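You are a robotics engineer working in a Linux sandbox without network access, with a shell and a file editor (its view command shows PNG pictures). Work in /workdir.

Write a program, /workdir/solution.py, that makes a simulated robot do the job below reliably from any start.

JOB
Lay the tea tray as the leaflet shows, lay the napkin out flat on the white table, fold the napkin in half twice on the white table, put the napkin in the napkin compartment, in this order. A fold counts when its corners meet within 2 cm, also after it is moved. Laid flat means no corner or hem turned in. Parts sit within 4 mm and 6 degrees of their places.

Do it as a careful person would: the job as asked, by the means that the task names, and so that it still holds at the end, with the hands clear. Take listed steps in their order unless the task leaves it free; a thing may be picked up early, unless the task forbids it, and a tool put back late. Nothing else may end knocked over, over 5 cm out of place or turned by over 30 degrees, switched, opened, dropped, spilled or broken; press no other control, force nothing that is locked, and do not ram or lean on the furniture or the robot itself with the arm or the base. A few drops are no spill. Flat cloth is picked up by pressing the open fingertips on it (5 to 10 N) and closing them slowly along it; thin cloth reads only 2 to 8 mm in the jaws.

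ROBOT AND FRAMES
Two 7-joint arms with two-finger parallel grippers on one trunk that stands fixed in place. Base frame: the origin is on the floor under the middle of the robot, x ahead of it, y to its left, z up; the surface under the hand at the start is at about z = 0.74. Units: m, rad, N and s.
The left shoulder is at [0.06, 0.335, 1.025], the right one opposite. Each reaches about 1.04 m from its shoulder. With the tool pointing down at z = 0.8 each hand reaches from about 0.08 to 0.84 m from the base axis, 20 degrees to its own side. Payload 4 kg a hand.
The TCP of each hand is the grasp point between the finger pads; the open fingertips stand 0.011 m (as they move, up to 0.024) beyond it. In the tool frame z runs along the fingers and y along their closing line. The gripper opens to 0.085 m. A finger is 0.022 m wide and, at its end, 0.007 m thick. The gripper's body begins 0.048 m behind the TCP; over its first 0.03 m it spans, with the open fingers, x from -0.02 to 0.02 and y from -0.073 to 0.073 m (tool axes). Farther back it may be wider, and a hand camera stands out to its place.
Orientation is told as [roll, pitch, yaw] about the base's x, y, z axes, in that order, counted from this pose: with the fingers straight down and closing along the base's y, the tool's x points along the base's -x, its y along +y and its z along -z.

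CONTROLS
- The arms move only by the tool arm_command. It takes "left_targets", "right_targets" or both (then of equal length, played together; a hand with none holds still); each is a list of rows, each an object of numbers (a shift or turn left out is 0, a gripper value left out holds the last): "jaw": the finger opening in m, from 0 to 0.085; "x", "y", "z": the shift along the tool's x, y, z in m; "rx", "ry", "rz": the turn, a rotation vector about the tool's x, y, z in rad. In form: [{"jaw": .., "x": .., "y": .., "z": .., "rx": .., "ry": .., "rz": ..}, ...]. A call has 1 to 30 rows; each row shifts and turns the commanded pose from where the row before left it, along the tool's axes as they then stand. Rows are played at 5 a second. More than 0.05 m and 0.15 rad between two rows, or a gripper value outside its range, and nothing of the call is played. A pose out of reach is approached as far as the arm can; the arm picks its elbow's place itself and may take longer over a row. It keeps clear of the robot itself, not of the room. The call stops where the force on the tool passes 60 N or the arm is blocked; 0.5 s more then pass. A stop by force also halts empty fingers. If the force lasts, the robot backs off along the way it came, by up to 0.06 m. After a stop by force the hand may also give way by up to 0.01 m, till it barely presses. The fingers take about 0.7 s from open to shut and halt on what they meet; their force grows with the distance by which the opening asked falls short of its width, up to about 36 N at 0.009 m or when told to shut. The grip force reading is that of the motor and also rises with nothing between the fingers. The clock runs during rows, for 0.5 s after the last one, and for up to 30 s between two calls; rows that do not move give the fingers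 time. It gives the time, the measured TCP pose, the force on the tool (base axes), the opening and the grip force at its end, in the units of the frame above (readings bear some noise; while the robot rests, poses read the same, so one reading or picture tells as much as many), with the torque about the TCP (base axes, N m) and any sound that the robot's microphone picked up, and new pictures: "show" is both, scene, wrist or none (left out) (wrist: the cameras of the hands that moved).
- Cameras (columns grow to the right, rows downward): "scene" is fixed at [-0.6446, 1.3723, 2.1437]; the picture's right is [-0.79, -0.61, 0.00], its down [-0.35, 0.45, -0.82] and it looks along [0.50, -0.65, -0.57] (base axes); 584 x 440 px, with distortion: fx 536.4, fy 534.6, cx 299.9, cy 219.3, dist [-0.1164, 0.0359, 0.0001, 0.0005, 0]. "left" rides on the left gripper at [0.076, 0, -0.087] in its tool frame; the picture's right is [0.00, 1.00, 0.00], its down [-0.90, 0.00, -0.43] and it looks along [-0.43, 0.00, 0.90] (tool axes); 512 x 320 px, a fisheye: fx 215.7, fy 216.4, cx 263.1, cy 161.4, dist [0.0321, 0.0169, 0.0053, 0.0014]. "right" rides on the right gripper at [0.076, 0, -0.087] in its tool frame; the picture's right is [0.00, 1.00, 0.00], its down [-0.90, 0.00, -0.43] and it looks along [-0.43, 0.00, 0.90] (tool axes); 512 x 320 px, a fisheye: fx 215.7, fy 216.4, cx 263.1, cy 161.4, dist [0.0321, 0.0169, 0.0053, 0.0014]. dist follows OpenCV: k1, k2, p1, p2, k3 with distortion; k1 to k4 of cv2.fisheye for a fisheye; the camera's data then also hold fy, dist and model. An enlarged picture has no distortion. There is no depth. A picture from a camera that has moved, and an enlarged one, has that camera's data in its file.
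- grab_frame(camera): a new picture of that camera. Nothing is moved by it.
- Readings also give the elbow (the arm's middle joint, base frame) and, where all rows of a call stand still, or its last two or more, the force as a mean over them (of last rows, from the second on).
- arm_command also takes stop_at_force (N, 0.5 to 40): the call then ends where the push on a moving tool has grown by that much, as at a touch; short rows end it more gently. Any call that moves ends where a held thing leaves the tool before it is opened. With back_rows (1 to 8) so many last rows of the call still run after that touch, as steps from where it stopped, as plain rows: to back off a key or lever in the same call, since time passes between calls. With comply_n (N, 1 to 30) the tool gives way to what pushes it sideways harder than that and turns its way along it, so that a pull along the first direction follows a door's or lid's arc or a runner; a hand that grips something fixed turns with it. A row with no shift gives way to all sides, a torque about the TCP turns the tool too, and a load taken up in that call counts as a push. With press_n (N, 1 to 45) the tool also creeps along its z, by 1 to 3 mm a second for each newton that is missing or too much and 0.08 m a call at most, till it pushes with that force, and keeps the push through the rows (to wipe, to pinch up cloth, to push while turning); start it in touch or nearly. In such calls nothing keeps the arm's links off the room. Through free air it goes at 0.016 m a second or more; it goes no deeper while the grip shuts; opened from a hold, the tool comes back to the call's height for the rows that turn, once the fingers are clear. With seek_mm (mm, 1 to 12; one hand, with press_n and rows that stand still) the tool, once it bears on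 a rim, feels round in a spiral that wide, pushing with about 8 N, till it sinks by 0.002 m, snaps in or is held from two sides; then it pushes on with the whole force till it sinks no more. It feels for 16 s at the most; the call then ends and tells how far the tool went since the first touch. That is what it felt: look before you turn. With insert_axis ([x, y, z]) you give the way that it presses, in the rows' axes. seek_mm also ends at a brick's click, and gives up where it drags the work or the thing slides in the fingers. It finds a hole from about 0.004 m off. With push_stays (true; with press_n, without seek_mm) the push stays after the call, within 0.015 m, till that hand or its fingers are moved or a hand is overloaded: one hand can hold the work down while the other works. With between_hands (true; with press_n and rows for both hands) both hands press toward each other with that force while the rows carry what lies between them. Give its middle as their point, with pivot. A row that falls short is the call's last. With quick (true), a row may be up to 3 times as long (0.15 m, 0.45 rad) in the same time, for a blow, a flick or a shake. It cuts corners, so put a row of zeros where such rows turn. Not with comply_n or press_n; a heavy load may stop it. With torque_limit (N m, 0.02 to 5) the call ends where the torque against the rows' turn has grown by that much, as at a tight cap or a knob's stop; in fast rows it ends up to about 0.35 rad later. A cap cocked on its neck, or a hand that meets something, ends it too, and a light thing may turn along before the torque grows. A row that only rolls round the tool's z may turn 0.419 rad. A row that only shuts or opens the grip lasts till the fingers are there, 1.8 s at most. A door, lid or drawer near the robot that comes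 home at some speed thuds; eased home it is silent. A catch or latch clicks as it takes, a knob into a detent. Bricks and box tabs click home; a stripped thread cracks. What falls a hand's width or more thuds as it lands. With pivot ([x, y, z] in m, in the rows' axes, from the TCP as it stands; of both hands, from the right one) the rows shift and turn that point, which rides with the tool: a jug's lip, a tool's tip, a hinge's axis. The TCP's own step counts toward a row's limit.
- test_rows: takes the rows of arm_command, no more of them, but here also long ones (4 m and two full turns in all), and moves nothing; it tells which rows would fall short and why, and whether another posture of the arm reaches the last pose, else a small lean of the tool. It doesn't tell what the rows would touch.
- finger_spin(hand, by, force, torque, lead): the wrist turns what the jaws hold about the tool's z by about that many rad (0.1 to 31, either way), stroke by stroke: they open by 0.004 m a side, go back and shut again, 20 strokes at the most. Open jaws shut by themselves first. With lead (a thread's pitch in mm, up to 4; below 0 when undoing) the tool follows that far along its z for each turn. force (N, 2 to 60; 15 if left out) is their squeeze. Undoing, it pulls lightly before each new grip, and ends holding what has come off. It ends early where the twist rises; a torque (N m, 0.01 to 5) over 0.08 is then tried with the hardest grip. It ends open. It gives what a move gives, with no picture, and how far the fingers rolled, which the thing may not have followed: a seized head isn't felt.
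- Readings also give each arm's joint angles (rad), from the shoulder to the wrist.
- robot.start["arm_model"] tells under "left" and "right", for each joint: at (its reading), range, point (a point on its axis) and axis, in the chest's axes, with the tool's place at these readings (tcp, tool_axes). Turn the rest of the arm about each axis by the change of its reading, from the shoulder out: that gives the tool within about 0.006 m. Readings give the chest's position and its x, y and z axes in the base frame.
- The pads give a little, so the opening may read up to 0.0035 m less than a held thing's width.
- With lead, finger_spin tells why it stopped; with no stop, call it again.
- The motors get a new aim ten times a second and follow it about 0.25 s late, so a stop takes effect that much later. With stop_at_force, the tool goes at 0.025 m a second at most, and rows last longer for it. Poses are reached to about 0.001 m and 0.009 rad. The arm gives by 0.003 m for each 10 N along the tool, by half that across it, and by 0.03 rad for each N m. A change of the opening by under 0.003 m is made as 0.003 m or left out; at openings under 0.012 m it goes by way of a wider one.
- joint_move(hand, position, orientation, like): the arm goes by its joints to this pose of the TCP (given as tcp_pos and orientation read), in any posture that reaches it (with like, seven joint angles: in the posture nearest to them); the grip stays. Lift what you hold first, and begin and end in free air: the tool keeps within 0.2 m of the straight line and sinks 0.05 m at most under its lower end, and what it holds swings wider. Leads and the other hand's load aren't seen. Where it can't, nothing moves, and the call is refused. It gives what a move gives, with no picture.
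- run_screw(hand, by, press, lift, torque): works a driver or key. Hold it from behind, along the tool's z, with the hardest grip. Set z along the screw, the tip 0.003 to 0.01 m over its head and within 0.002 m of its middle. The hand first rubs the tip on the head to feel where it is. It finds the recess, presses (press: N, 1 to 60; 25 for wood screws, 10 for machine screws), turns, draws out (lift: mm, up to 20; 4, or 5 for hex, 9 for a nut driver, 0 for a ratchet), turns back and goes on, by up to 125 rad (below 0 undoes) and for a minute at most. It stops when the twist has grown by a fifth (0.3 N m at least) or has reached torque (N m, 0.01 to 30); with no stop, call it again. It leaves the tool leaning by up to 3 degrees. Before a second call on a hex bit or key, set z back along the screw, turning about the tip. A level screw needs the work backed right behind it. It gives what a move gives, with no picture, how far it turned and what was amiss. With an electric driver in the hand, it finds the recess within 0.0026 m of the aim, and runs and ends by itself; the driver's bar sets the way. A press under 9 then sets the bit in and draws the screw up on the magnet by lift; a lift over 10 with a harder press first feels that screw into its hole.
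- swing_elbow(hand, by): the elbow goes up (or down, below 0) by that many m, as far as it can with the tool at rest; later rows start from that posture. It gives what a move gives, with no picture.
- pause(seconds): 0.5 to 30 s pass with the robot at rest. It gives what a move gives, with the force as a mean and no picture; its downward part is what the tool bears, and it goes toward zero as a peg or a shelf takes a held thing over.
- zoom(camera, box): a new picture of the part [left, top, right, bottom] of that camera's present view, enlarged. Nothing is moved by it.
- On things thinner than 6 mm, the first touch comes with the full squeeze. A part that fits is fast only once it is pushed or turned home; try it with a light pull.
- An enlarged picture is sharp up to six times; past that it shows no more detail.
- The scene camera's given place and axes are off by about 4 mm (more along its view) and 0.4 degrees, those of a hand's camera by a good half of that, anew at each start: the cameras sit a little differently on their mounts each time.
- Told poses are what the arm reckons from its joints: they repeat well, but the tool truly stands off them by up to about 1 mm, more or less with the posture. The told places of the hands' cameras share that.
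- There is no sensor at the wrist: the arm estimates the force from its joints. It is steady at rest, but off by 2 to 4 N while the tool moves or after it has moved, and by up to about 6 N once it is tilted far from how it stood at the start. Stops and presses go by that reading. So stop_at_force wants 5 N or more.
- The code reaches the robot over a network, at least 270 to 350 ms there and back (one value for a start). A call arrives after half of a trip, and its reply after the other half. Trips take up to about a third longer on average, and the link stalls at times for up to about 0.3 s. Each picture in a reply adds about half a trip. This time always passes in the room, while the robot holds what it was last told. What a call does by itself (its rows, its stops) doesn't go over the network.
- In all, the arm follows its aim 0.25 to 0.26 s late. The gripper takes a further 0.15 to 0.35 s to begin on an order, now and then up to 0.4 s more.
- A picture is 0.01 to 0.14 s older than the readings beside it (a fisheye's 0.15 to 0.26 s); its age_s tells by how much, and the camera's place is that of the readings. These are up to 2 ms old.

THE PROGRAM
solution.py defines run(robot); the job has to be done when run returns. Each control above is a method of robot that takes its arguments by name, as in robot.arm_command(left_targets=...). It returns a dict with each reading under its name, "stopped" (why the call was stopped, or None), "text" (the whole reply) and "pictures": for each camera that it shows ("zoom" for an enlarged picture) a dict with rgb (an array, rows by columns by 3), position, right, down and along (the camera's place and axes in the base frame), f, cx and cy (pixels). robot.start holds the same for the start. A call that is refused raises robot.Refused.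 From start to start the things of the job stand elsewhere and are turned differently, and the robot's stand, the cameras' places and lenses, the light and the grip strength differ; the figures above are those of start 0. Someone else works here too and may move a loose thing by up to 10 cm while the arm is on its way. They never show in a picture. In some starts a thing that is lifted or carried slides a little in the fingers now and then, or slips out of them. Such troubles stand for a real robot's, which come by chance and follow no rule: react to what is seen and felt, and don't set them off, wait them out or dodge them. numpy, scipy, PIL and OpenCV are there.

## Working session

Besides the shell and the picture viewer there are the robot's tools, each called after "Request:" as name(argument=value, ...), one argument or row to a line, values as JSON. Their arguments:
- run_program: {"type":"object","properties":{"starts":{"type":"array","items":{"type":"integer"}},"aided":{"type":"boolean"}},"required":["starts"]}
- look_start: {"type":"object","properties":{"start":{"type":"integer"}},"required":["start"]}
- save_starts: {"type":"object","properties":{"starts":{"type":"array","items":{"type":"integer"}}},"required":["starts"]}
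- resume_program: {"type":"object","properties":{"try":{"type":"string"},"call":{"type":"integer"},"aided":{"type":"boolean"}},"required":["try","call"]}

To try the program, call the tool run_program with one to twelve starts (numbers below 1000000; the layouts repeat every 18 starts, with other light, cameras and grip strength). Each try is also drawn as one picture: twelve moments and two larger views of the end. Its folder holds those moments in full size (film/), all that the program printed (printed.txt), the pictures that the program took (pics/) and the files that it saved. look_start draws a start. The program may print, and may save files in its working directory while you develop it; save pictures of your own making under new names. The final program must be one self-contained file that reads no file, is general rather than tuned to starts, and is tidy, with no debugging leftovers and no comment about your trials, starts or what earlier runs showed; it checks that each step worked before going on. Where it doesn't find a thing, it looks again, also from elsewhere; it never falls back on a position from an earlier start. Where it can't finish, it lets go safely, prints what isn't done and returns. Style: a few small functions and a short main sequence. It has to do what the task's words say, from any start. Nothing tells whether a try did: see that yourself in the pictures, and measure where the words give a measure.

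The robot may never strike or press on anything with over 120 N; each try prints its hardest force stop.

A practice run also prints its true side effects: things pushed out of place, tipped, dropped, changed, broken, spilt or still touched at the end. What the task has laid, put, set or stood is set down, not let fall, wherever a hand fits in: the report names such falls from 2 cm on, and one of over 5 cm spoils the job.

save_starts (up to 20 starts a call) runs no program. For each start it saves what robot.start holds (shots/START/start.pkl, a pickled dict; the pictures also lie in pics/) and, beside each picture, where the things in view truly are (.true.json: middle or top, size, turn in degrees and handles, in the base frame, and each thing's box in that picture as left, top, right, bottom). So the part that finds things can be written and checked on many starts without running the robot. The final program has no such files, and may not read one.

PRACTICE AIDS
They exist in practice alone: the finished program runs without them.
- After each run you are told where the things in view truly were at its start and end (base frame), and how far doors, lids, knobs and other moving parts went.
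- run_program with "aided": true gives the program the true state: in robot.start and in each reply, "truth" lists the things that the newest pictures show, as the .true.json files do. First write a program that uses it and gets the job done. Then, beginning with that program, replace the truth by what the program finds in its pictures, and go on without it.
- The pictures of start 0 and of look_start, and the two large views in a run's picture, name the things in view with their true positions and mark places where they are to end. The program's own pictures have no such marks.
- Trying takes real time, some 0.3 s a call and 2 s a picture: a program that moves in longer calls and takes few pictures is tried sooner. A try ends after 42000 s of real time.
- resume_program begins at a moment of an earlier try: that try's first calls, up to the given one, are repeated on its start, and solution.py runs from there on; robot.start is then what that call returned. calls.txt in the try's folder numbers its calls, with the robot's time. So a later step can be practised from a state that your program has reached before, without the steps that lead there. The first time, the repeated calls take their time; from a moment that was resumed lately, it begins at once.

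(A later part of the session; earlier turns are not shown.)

View /workdir/tmp/m_scene0.png

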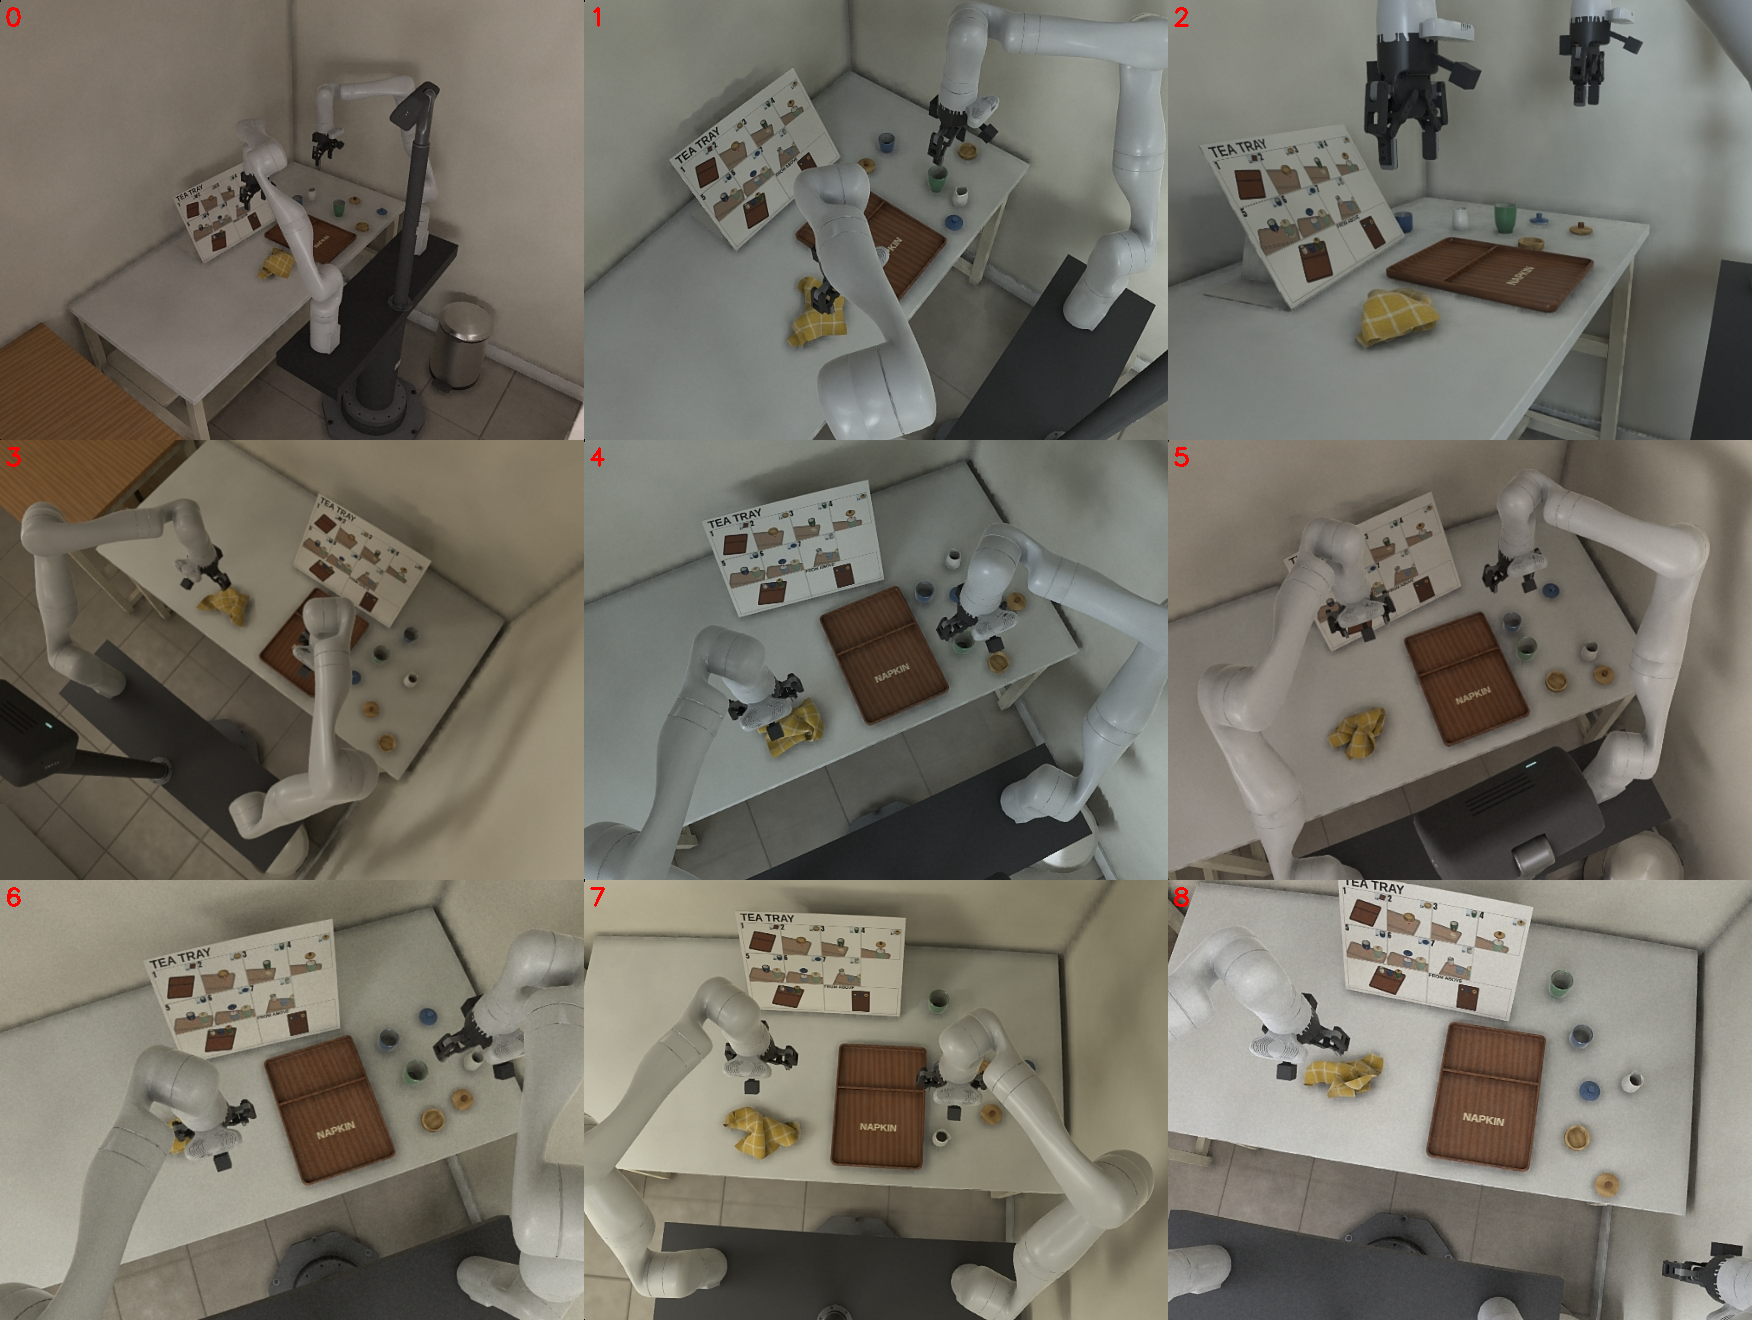

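View /workdir/tmp/m_scene1.png

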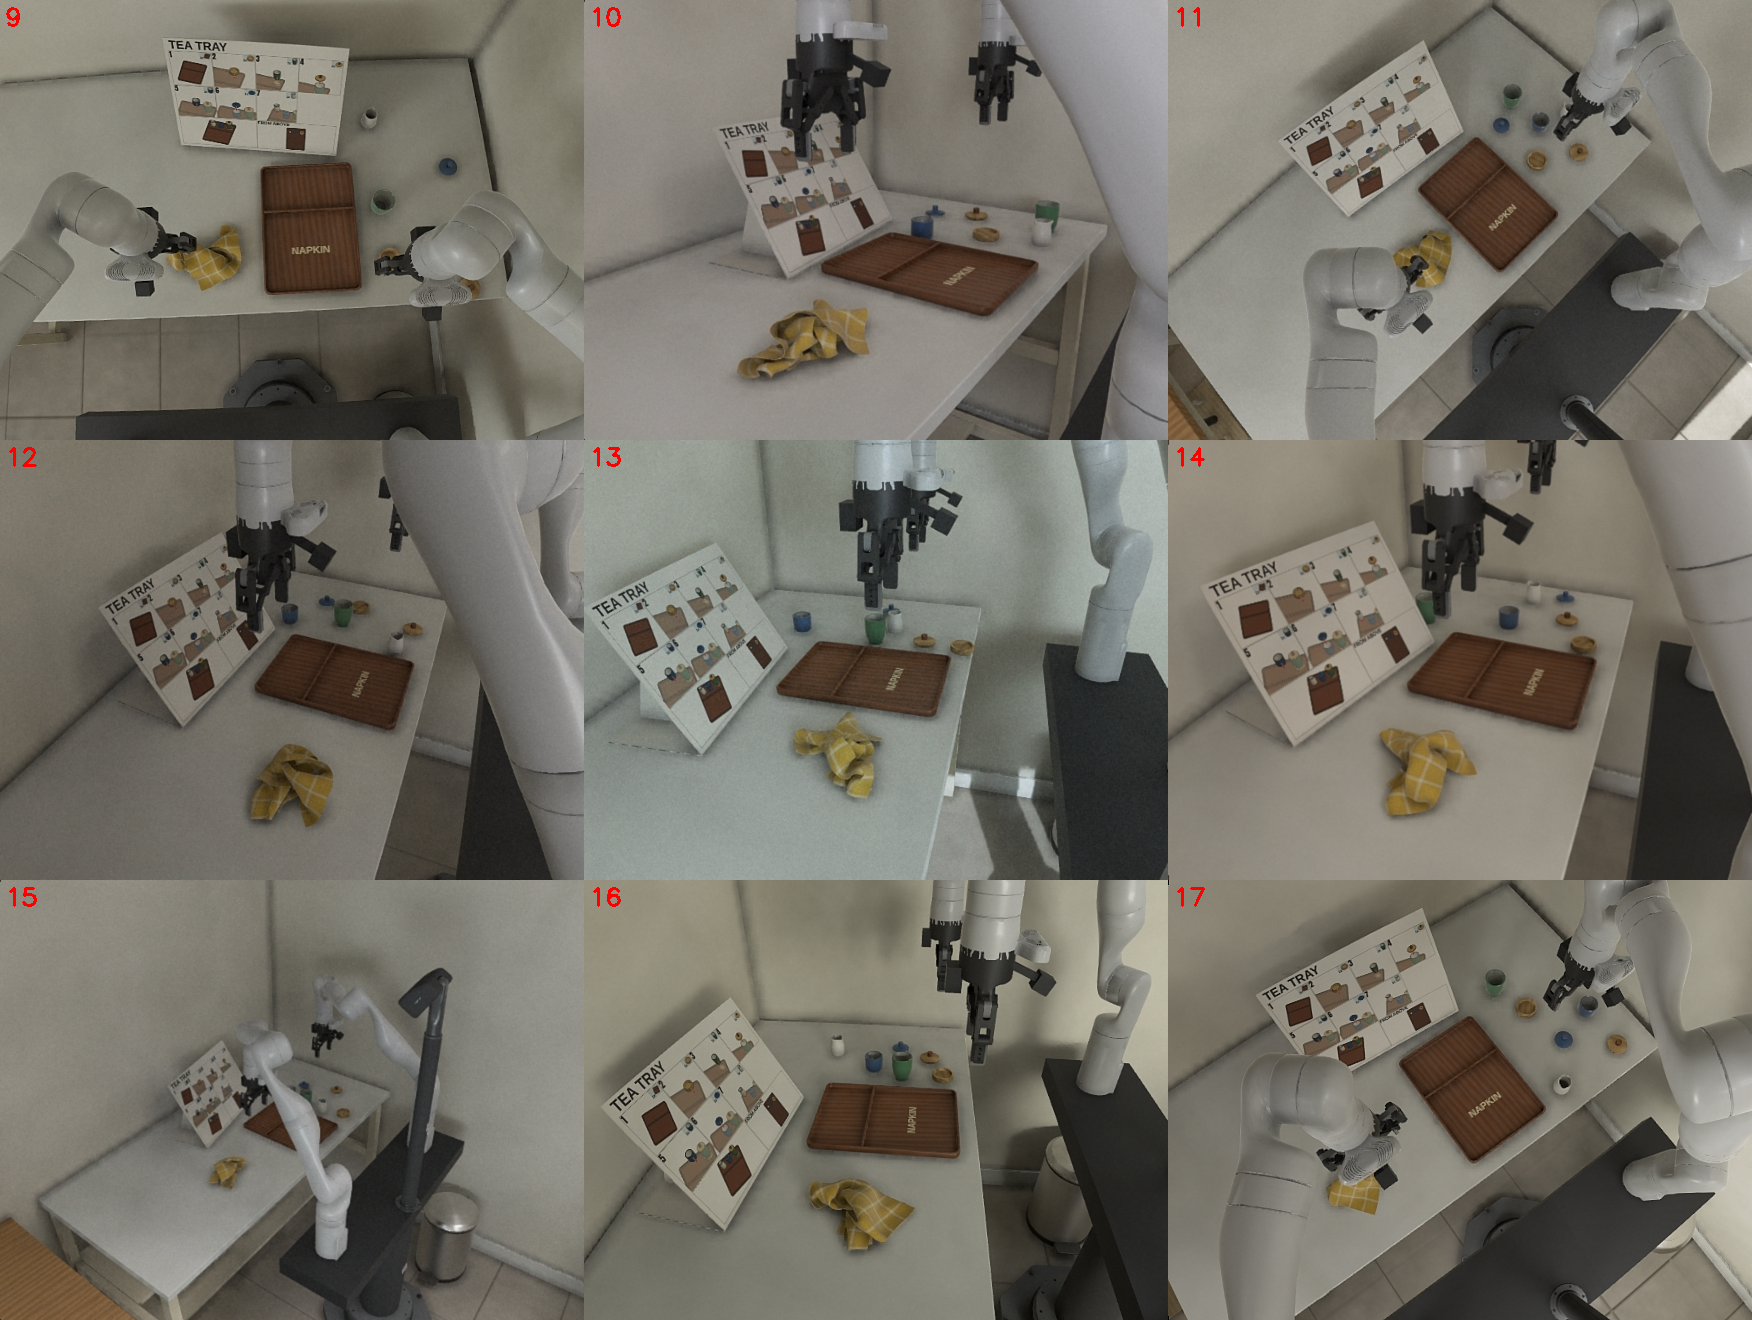

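```bash
cd /workdir; cat > solution.py <<'E'
import numpy as np, cv2
def run(robot):
    print(robot.start.keys())
    print(robot.start.get('truth'))
    for box in ([150,25,330,145],[150,35,240,110],[235,35,325,110],[150,90,240,145],[235,90,325,145],[250,160,350,295]):
        r=robot.zoom(camera='scene',box=box)
        print(r['text'])
        print({k:(v if k!='rgb' else v.shape) for k,v in r['pictures']['zoom'].items()})
E
```

```text
(no output)
```

Request:
run_program(
  starts=[7],
  aided=true,
)

```text
start 7: the program ran to its end; ended at 3 s after 6 calls; force stops 0; side effects: none; picture: runs/003_start7/film.png
truly, at the start (base frame, m): coaster middle [0.618, -0.35, 0.748], turned -149.0 degrees; teacup middle [0.797, -0.225, 0.773], turned -95.0 degrees; teacup cover middle [0.496, -0.379, 0.753], turned 51.0 degrees; sugar pot middle [0.604, -0.241, 0.761], turned 2.0 degrees; sugar pot lid middle [0.63, -0.475, 0.753], turned 136.0 degrees; creamer middle [0.423, -0.244, 0.766], turned 80.0 degrees; napkin middle [0.423, 0.24, 0.76], its own corners [[0.477, 0.258, 0.741], [0.423, 0.329, 0.744], [0.374, 0.301, 0.741], [0.437, 0.124, 0.778]], 24% lying open; white table top [0.645, 0.12, 0.74], turned 90.0 degrees; napkin compartment top [0.445, -0.08, 0.746], turned -90.0 degrees; tea tray middle [0.505, -0.08, 0.749], turned -90.0 degrees; leaflet middle [0.862, 0.088, 0.873], turned -90.0 degrees
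truly, at the end (base frame, m): coaster middle [0.618, -0.35, 0.748], turned -149.0 degrees; teacup middle [0.797, -0.225, 0.773], turned -95.0 degrees; teacup cover middle [0.496, -0.379, 0.753], turned 51.0 degrees; sugar pot middle [0.604, -0.241, 0.761], turned 2.0 degrees; sugar pot lid middle [0.63, -0.475, 0.753], turned 136.0 degrees; creamer middle [0.423, -0.244, 0.766], turned 80.0 degrees; napkin middle [0.423, 0.24, 0.76], its own corners [[0.477, 0.258, 0.741], [0.423, 0.329, 0.744], [0.374, 0.301, 0.741], [0.437, 0.124, 0.778]], 24% lying open; white table top [0.645, 0.12, 0.74], turned 90.0 degrees; napkin compartment top [0.445, -0.08, 0.746], turned -90.0 degrees; tea tray middle [0.505, -0.08, 0.749], turned -90.0 degrees; leaflet middle [0.862, 0.088, 0.873], turned -90.0 degrees
.778], [0.465, 0.318, 0.751], [0.428, 0.334, 0.755]], 'top_z': 0.801, 'own_corners': [[0.477, 0.258, 0.741], [0.423, 0.329, 0.744], [0.374, 0.301, 0.741], [0.437, 0.124, 0.778]], 'lies_open': 0.24}, {'name': 'white table', 'top': [0.645, 0.12, 0.74], 'size': [1.38, 0.68], 'yaw': 90.0}, {'name': 'napkin compartment', 'top': [0.445, -0.08, 0.746], 'size': [0.224, 0.198], 'yaw': -90.0}, {'name': 'tea tray', 'centre': [0.505, -0.08, 0.749], 'size': [0.24, 0.335, 0.018], 'yaw': -90.0, 'tilt': 0, 'foot_top_z': [0.74, 0.758]}, {'name': 'leaflet', 'centre': [0.862, 0.088, 0.873], 'size': [0.42, 0.193, 0.265], 'yaw': -90.0, 'tilt': 0, 'foot_top_z': [0.74, 1.005]}]
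3.17 times; it has an f, cx and cy of its own
{'position': array([ 0.1795, -0.1086,  2.1458]), 'right': array([ 0.0482, -0.9988,  0.    ]), 'down': array([-0.9698, -0.0468, -0.2395]), 'along': array([ 0.2392,  0.0115, -0.9709]), 'f': 1700.7, 'cx': 487.1, 'cy': 656.6, 'age_s': 0.086, 'rgb': (443, 584, 3)}
5.62 times; it has an f, cx and cy of its own
{'position': array([ 0.1795, -0.1086,  2.1458]), 'right': array([ 0.0482, -0.9988,  0.    ]), 'down': array([-0.9698, -0.0468, -0.2395]), 'along': array([ 0.2392,  0.0115, -0.9709]), 'f': 3013.2, 'cx': 892.3, 'cy': 1063.0, 'age_s': 0.12, 'rgb': (443, 584, 3)}
5.71 times; it has an f, cx and cy of its own
{'position': array([ 0.1795, -0.1086,  2.1458]), 'right': array([ 0.0482, -0.9988,  0.    ]), 'down': array([-0.9698, -0.0468, -0.2395]), 'along': array([ 0.2392,  0.0115, -0.9709]), 'f': 3060.5, 'cx': 407.6, 'cy': 1071.7, 'age_s': 0.125, 'rgb': (443, 584, 3)}
6.33 times; it has an f, cx and cy of its own
{'position': array([ 0.1795, -0.1086,  2.1458]), 'right': array([ 0.0482, -0.9988,  0.    ]), 'down': array([-0.9698, -0.0468, -0.2395]), 'along': array([ 0.2392,  0.0115, -0.9709]), 'f': 3396.6, 'cx': 964.6, 'cy': 875.6, 'age_s': 0.076, 'rgb': (443, 584, 3)}
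6.44 times; it has an f, cx and cy of its own
{'position': array([ 0.1795, -0.1086,  2.1458]), 'right': array([ 0.0482, -0.9988,  0.    ]), 'down': array([-0.9698, -0.0468, -0.2395]), 'along': array([ 0.2392,  0.0115, -0.9709]), 'f': 3451.9, 'cx': 421.5, 'cy': 882.9, 'age_s': 0.09, 'rgb': (443, 584, 3)}
3.26 times; it has an f, cx and cy of its own
{'position': array([ 0.1795, -0.1086,  2.1458]), 'right': array([ 0.0482, -0.9988,  0.    ]), 'down': array([-0.9698, -0.0468, -0.2395]), 'along': array([ 0.2392,  0.0115, -0.9709]), 'f': 1747.7, 'cx': 291.6, 'cy': 194.4, 'age_s': 0.115, 'rgb': (443, 584, 3)}
```

```bash
cd /workdir; ls -R runs/003_start7; cat runs/003_start7/calls.txt; python3 -c "
import cv2,glob,numpy as np
f=sorted(glob.glob('runs/003_start7/pics/*zoom*.png'))
ims=[cv2.imread(x) for x in f]
cv2.imwrite('tmp/a.png',np.vstack([np.hstack(ims[:3]),np.hstack(ims[3:6])]))
"
```

```text
runs/003_start7:
calls.txt
film
film.png
pics
printed.txt
solution.py

runs/003_start7/film:
00_0s.png
01_0s.png
02_0s.png
03_0s.png
04_0s.png
05_0s.png
06_3s.png
07_3s.png
08_3s.png
09_3s.png
10_3s.png
11_3s.png

runs/003_start7/pics:
000_left.json
000_left.png
000_right.json
000_right.png
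000_scene.json
000_scene.png
001_zoom.json
001_zoom.png
002_zoom.json
002_zoom.png
003_zoom.json
003_zoom.png
004_zoom.json
004_zoom.png
005_zoom.json
005_zoom.png
006_zoom.json
006_zoom.png
1 0.2 s zoom
2 0.8 s zoom
3 1.3 s zoom
4 1.9 s zoom
5 2.5 s zoom
6 3.1 s zoom
```

View /workdir/tmp/a.png

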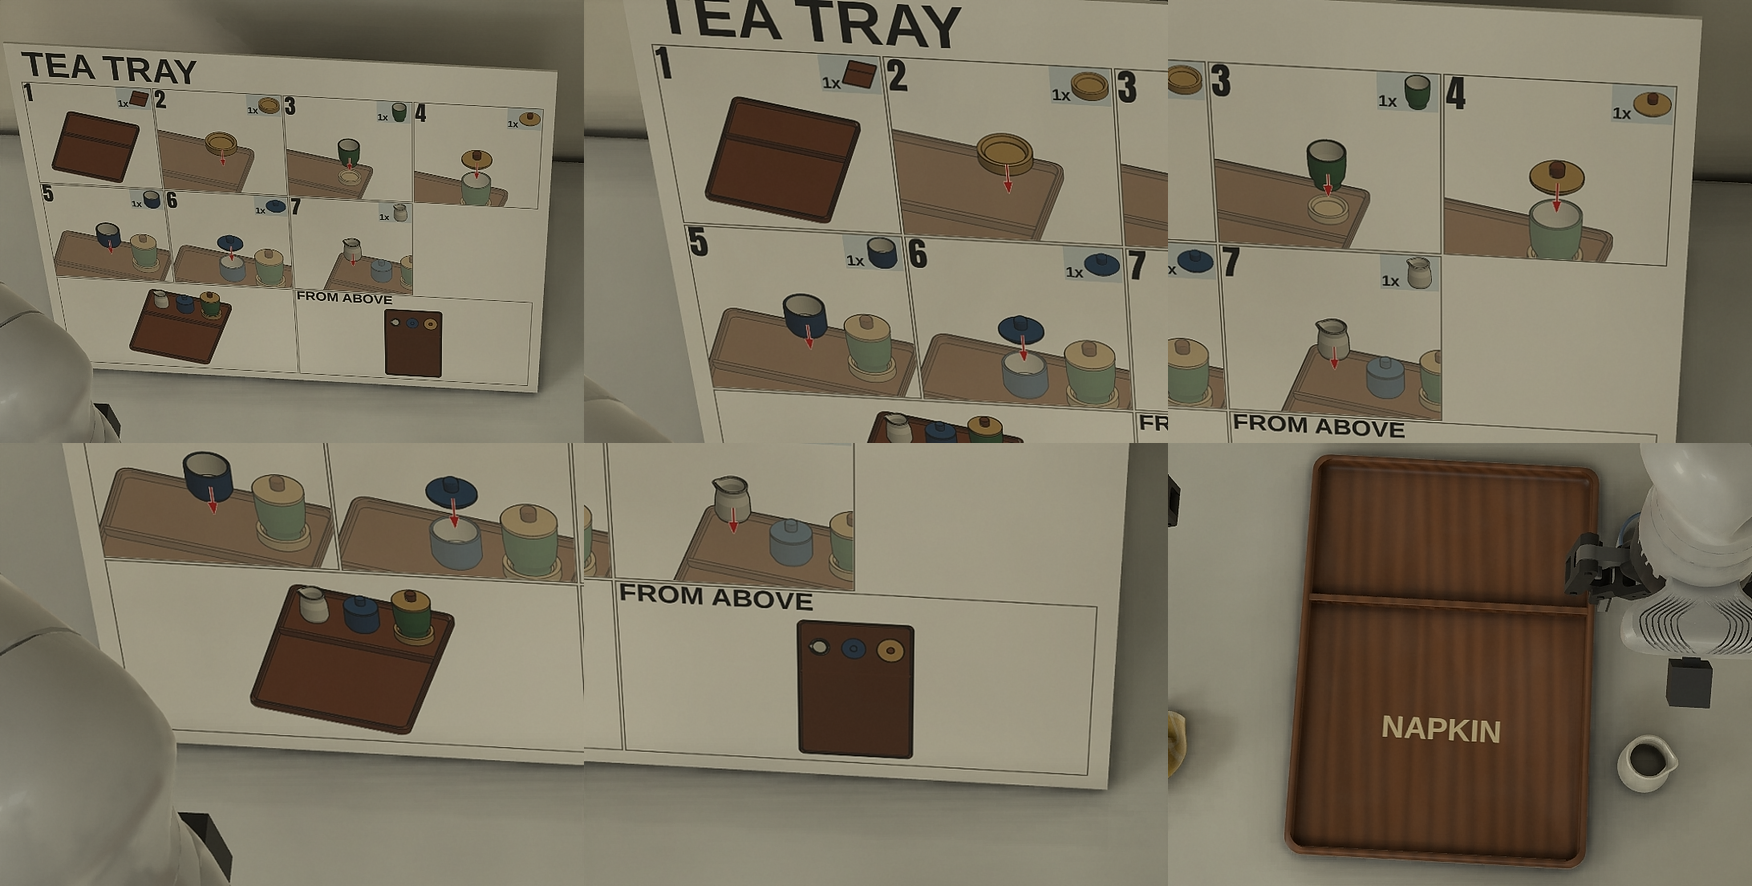

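View /workdir/runs/003_start7/film.png

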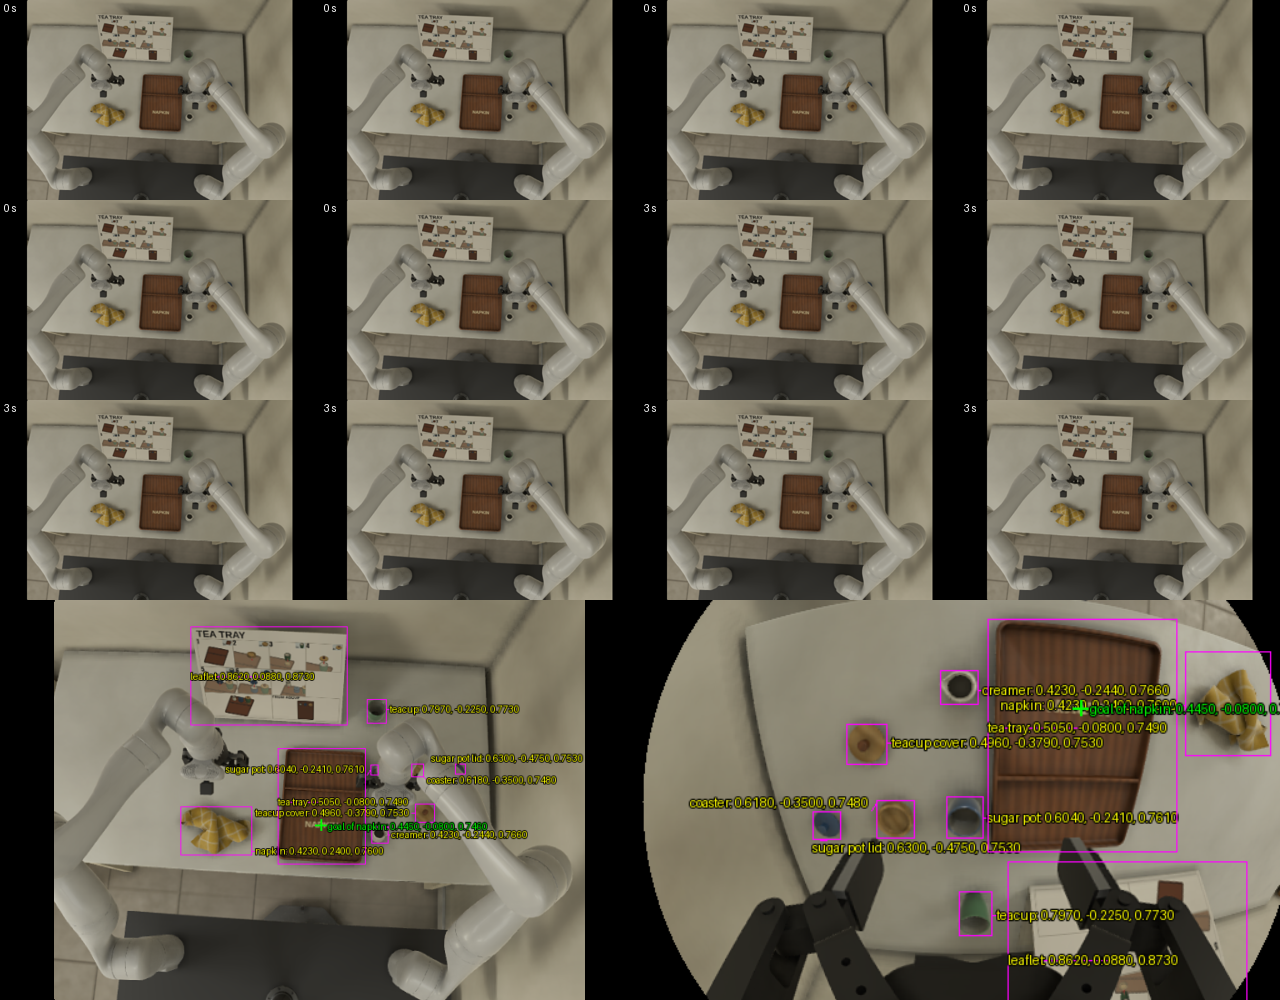

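```bash
cd /workdir; mkdir -p src; cat > src/base0.py <<'E'
import time
import cv2
import numpy as np
from scipy.spatial.transform import Rotation

DOWN = np.diag([-1.0, 1.0, -1.0])

def attitude(yaw=0.0, pitch=0.0, roll=0.0):
    return Rotation.from_euler("xyz", [roll, pitch, yaw]).as_matrix() @ DOWN

class Rig:
    def __init__(self, robot):
        self.robot = robot
        self.last = robot.start
    def pose(self, hand):
        r, p, y = self.last[hand + "_orientation"]
        return np.array(self.last[hand + "_tcp_pos"], float), attitude(y, p, r)
    def rows(self, hand, path, n):
        p, R = self.pose(hand)
        rows = []
        for (q, S, jaw), k in zip(path, n):
            q = p if q is None else np.asarray(q, float)
            S = R if S is None else S
            turn = Rotation.from_matrix(R.T @ S).as_rotvec() / k
            step = (q - p) / k
            for _ in range(k):
                d = R.T @ step
                row = dict(zip(("x", "y", "z", "rx", "ry", "rz"), map(float, (*d, *turn))))
                if jaw is not None:
                    row["jaw"] = float(jaw)
                rows.append(row)
                R = R @ Rotation.from_rotvec(turn).as_matrix()
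            p = q
        return rows
    def counts(self, hand, path, step, turn):
        p, R = self.pose(hand)
        out = []
        for q, S, jaw in path:
            q = p if q is None else np.asarray(q, float)
            S = R if S is None else S
            a = np.linalg.norm(Rotation.from_matrix(R.T @ S).as_rotvec())
            out.append(int(max(1, np.ceil(np.linalg.norm(q - p) / step), np.ceil(a / turn))))
            p, R = q, S
        return out
    def move(self, paths, step=0.045, turn=0.14, show="none", **kw):
        n = np.max([self.counts(h, p, step, turn) for h, p in paths.items()], axis=0)
        rows = {h: self.rows(h, p, n) for h, p in paths.items()}
        total = int(sum(n))
        for i in range(0, total, 30):
            args = {h + "_targets": r[i:i + 30] for h, r in rows.items()}
            self.last = self.robot.arm_command(**args, show=show if i + 30 >= total else "none", **kw)
            if self.last["stopped"]:
                print("STOPPED", self.last["stopped"])
                break
        return self.last
    def go(self, hand, p=None, R=None, jaw=None, **kw):
        return self.move({hand: [(p, R, jaw)]}, **kw)

def project(pic, P):
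    P = np.asarray(P, float).reshape(-1, 3) - pic["position"]
    X = P @ np.array([pic["right"], pic["down"], pic["along"]]).T
    model = pic.get("model")
    if model == "fisheye":
        r = np.hypot(X[:, 0], X[:, 1]) + 1e-12
        t = np.arctan2(r, X[:, 2])
        k = pic["dist"]
        s = t * (1 + k[0] * t**2 + k[1] * t**4 + k[2] * t**6 + k[3] * t**8) / r
        x, y = X[:, 0] * s, X[:, 1] * s
    else:
        x, y = X[:, 0] / X[:, 2], X[:, 1] / X[:, 2]
        if model == "radial":
            k1, k2, p1, p2, k3 = pic["dist"]
            r2 = x * x + y * y
            s = 1 + k1 * r2 + k2 * r2**2 + k3 * r2**3
            x, y = x * s + 2 * p1 * x * y + p2 * (r2 + 2 * x * x), y * s + p1 * (r2 + 2 * y * y) + 2 * p2 * x * y
    return np.stack([pic["f"] * x + pic["cx"], pic.get("fy", pic["f"]) * y + pic["cy"]], 1)
E
cat > src/e1.py <<'E'
def truth(r, name):
    return [t for t in r['truth'] if t['name']==name][0]
def zoom_at(rig, hand, P, half):
    pic = rig.last['pictures'][hand]
    u,v = project(pic, P)[0]
    r = rig.robot.zoom(camera=hand, box=[int(u-half*1.6), int(v-half), int(u+half*1.6), int(v+half)])
    print(r['text'][-200:]); print({k:(v if k!='rgb' else v.shape) for k,v in r['pictures']['zoom'].items()})
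def run(robot):
    rig = Rig(robot)
    s = robot.start
    T = {t['name']:t for t in s['truth']}
    t0=time.time()
    rig.move({'right':[([0.745,-0.013,0.90], attitude(0,-0.52), None)], 'left':[([0.45,0.35,1.0],None,None)]}, show='wrist')
    print(rig.last['text'], time.time()-t0)
    zoom_at(rig,'right',[0.80,-0.013,0.785],30)
    zoom_at(rig,'right',[0.80,-0.013,0.785],60)
    rig.go('right',[0.76,-0.013,0.85], show='wrist')
    zoom_at(rig,'right',[0.80,-0.013,0.785],40)
    zoom_at(rig,'right',[0.80,-0.013,0.785],80)
    rig.go('right',[0.55,-0.3,0.95],attitude())
    for n in ('coaster','teacup','teacup cover','sugar pot','sugar pot lid','creamer'):
        c=np.array(T[n]['centre'])
        rig.go('right',[c[0]-0.05,c[1],0.86],attitude(0,-0.5),show='wrist')
        zoom_at(rig,'right',c,50)
    c=np.array(T['napkin']['centre'])
    rig.go('left',[c[0]+0.03,c[1],0.90],attitude(),show='wrist')
    print(rig.last['text'], time.time()-t0)
    zoom_at(rig,'left',c,90)
    zoom_at(rig,'left',c,45)
E
cat src/base0.py src/e1.py > solution.py
```

```text
(no output)
```

Request:
run_program(
  starts=[7],
  aided=true,
)

```text
start 7: the program ran to its end; ended at 36 s after 22 calls; force stops 0; side effects: none; picture: runs/004_start7/film.png
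truly, at the start (base frame, m): coaster middle [0.618, -0.35, 0.748], turned -149.0 degrees; teacup middle [0.797, -0.225, 0.773], turned -95.0 degrees; teacup cover middle [0.496, -0.379, 0.753], turned 51.0 degrees; sugar pot middle [0.604, -0.241, 0.761], turned 2.0 degrees; sugar pot lid middle [0.63, -0.475, 0.753], turned 136.0 degrees; creamer middle [0.423, -0.244, 0.766], turned 80.0 degrees; napkin middle [0.423, 0.24, 0.76], its own corners [[0.477, 0.258, 0.741], [0.423, 0.329, 0.744], [0.374, 0.301, 0.741], [0.437, 0.124, 0.778]], 24% lying open; white table top [0.645, 0.12, 0.74], turned 90.0 degrees; napkin compartment top [0.445, -0.08, 0.746], turned -90.0 degrees; tea tray middle [0.505, -0.08, 0.749], turned -90.0 degrees; leaflet middle [0.862, 0.088, 0.873], turned -90.0 degrees
truly, at the end (base frame, m): coaster middle [0.618, -0.35, 0.748], turned -149.0 degrees; teacup middle [0.797, -0.225, 0.773], turned -95.0 degrees; teacup cover middle [0.496, -0.379, 0.753], turned 51.0 degrees; sugar pot middle [0.604, -0.241, 0.761], turned 2.0 degrees; sugar pot lid middle [0.63, -0.475, 0.753], turned 136.0 degrees; creamer middle [0.423, -0.244, 0.766], turned 80.0 degrees; napkin middle [0.423, 0.24, 0.76], its own corners [[0.477, 0.258, 0.741], [0.423, 0.329, 0.744], [0.374, 0.301, 0.741], [0.437, 0.124, 0.778]], 24% lying open; white table top [0.645, 0.12, 0.74], turned 90.0 degrees; napkin compartment top [0.445, -0.08, 0.746], turned -90.0 degrees; tea tray middle [0.505, -0.08, 0.749], turned -90.0 degrees; leaflet middle [0.862, 0.088, 0.873], turned -90.0 degrees
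512, 512, 3)}
2.96 times; it has an f, cx and cy of its own
{'position': array([ 0.4451, -0.2423,  0.9019]), 'right': array([-0.0033,  1.    ,  0.007 ]), 'down': array([ 0.5873, -0.0037,  0.8094]), 'along': array([ 0.8094,  0.0068, -0.5873]), 'f': 639.3, 'cx': 256.2, 'cy': 325.4, 'age_s': 0.166, 'rgb': (512, 512, 3)}
STOPPED stopped in row 6 (right hand): the arm was blocked (upper arm on something outside); the commanded pose is now the measured one
2.76 times; it has an f, cx and cy of its own
{'position': array([ 0.4654, -0.4173,  0.9027]), 'right': array([-0.006 ,  1.    , -0.0023]), 'down': array([0.5883, 0.0055, 0.8086]), 'along': array([ 0.8086,  0.0035, -0.5883]), 'f': 594.5, 'cx': 443.1, 'cy': 336.5, 'age_s': 0.185, 'rgb': (512, 512, 3)}
2.83 times; it has an f, cx and cy of its own
{'position': array([ 0.2991, -0.2707,  0.9016]), 'right': array([0.0021, 1.    , 0.0012]), 'down': array([ 0.5892, -0.0023,  0.808 ]), 'along': array([ 0.808 , -0.001 , -0.5892]), 'f': 610.0, 'cx': 149.4, 'cy': 397.9, 'age_s': 0.16, 'rgb': (512, 512, 3)}
time: 34.2
left_tcp_pos: [0.4526, 0.2403, 0.9006]
left_orientation: [0.0, 0.0, 0.0]
left_contact_force: [0.1, 1.4, -2.4]
left_torque: [-0.31, 0.1, -0.06]
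left_gripper_width: 0.0853
left_grip_force: 0.0
left_joint angles: [-0.246, 0.485, -0.656, 1.859, 0.367, 0.92, 2.56]
left_elbow: [0.2459, 0.3829, 1.399]
right_tcp_pos: [0.4068, -0.2705, 0.8606]
right_orientation: [0.0, -0.496, -0.004]
right_contact_force: [0.2, 1.0, -0.2]
right_torque: [-0.15, 0.03, -0.07]
right_gripper_width: 0.0853
right_grip_force: 0.3
right_joint angles: [-0.653, 0.846, -1.499, 2.531, 1.702, 1.107, 1.133]
right_elbow: [0.3002, -0.5279, 1.3089]
left joints allow a turn about the tool's z of: [1.222, -6.283]
chest position: [0.0001, 0.0002, 1.0248]
chest axes: [[1.0, 0.0, 0.0], [0.0, 1.0, 0.0], [0.0, 0.0, 1.0]]
stops so far: 1 56.94025421142578
1.31 times; it has an f, cx and cy of its own
{'position': array([0.3776, 0.2409, 0.988 ]), 'right': array([-7.e-04,  1.e+00,  9.e-04]), 'down': array([9.027e-01, 2.000e-04, 4.304e-01]), 'along': array([ 0.4304,  0.0011, -0.9027]), 'f': 283.4, 'cx': 258.4, 'cy': 356.9, 'age_s': 0.153, 'rgb': (512, 512, 3)}
3.21 times; it has an f, cx and cy of its own
{'position': array([0.3776, 0.2409, 0.988 ]), 'right': array([-7.e-04,  1.e+00,  9.e-04]), 'down': array([9.027e-01, 2.000e-04, 4.303e-01]), 'along': array([ 0.4303,  0.0011, -0.9027]), 'f': 692.5, 'cx': 260.1, 'cy': 447.2, 'age_s': 0.174, 'rgb': (512, 512, 3)}
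```

```bash
cd /workdir; cat > mont.py <<'E'
import sys,cv2,numpy as np,glob
def mont(files,out,cols=3,size=None,label=True):
    ims=[]
    for f in files:
        im=cv2.imread(f) if isinstance(f,str) else f
        if size: 
            s=size/max(im.shape[:2]); im=cv2.resize(im,None,fx=s,fy=s,interpolation=cv2.INTER_AREA if s<1 else cv2.INTER_CUBIC)
        if label and isinstance(f,str): cv2.putText(im,f.split('/')[-1][:-4],(3,14),0,0.45,(0,0,255),1)
        ims.append(im)
    h=max(i.shape[0] for i in ims); w=max(i.shape[1] for i in ims)
    rows=(len(ims)+cols-1)//cols
    M=np.zeros((rows*h,min(cols,len(ims))*w,3),np.uint8)
    for k,im in enumerate(ims):
        M[k//cols*h:k//cols*h+im.shape[0],k%cols*w:k%cols*w+im.shape[1]]=im
    cv2.imwrite(out,M)
if __name__=='__main__':
    cols=int(sys.argv[1]); size=int(sys.argv[2])
    mont(sys.argv[3:],'tmp/a.png',cols,size or None)
E
ls runs/004_start7/pics/*.png; python3 mont.py 4 0 runs/004_start7/pics/*zoom.png; grep -v position runs/004_start7/printed.txt | head -30
```

```text
runs/004_start7/pics/000_left.png
runs/004_start7/pics/000_right.png
runs/004_start7/pics/000_scene.png
runs/004_start7/pics/001_left.png
runs/004_start7/pics/001_right.png
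runs/004_start7/pics/002_zoom.png
runs/004_start7/pics/003_zoom.png
runs/004_start7/pics/004_right.png
runs/004_start7/pics/006_zoom.png
runs/004_start7/pics/007_zoom.png
runs/004_start7/pics/009_right.png
runs/004_start7/pics/011_zoom.png
runs/004_start7/pics/012_right.png
runs/004_start7/pics/013_zoom.png
runs/004_start7/pics/014_right.png
runs/004_start7/pics/016_zoom.png
runs/004_start7/pics/017_right.png
runs/004_start7/pics/018_zoom.png
runs/004_start7/pics/019_right.png
runs/004_start7/pics/021_zoom.png
runs/004_start7/pics/022_right.png
runs/004_start7/pics/024_zoom.png
runs/004_start7/pics/025_left.png
runs/004_start7/pics/026_zoom.png
runs/004_start7/pics/027_zoom.png
time: 2.3
left_tcp_pos: [0.4495, 0.3497, 1.0003]
left_orientation: [-0.002, -0.002, 0.0]
left_contact_force: [-0.1, 0.6, -2.0]
left_torque: [-0.16, -0.03, -0.01]
left_gripper_width: 0.0853
left_grip_force: 0.2
left_joint angles: [-0.59, 0.319, -0.703, 1.716, 0.218, 1.187, 2.971]
left_elbow: [0.1621, 0.4069, 1.426]
right_tcp_pos: [0.7455, -0.0134, 0.9002]
right_orientation: [-0.005, -0.513, 0.004]
right_contact_force: [0.4, 0.4, 0.0]
right_torque: [-0.1, 0.05, -0.13]
right_gripper_width: 0.0853
right_grip_force: 0.0
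right_joint angles: [0.262, 0.998, -0.682, 1.035, 1.052, 0.988, 2.077]
right_elbow: [0.401, -0.2462, 1.256]
left joints allow a turn about the tool's z of: [1.047, -6.283]
right joints allow a turn about the tool's z of: [6.109, -1.047]
chest axes: [[1.0, 0.0001, 0.0], [-0.0001, 1.0, 0.0001], [0.0, -0.0001, 1.0]] 4.778049945831299
5.12 times; it has an f, cx and cy of its own
2.36 times; it has an f, cx and cy of its own
3.85 times; it has an f, cx and cy of its own
1.71 times; it has an f, cx and cy of its own
2.94 times; it has an f, cx and cy of its own
2.98 times; it has an f, cx and cy of its own
2.94 times; it has an f, cx and cy of its own
2.96 times; it has an f, cx and cy of its own
STOPPED stopped in row 6 (right hand): the arm was blocked (upper arm on something outside); the commanded pose is now the measured one
2.76 times; it has an f, cx and cy of its own
```

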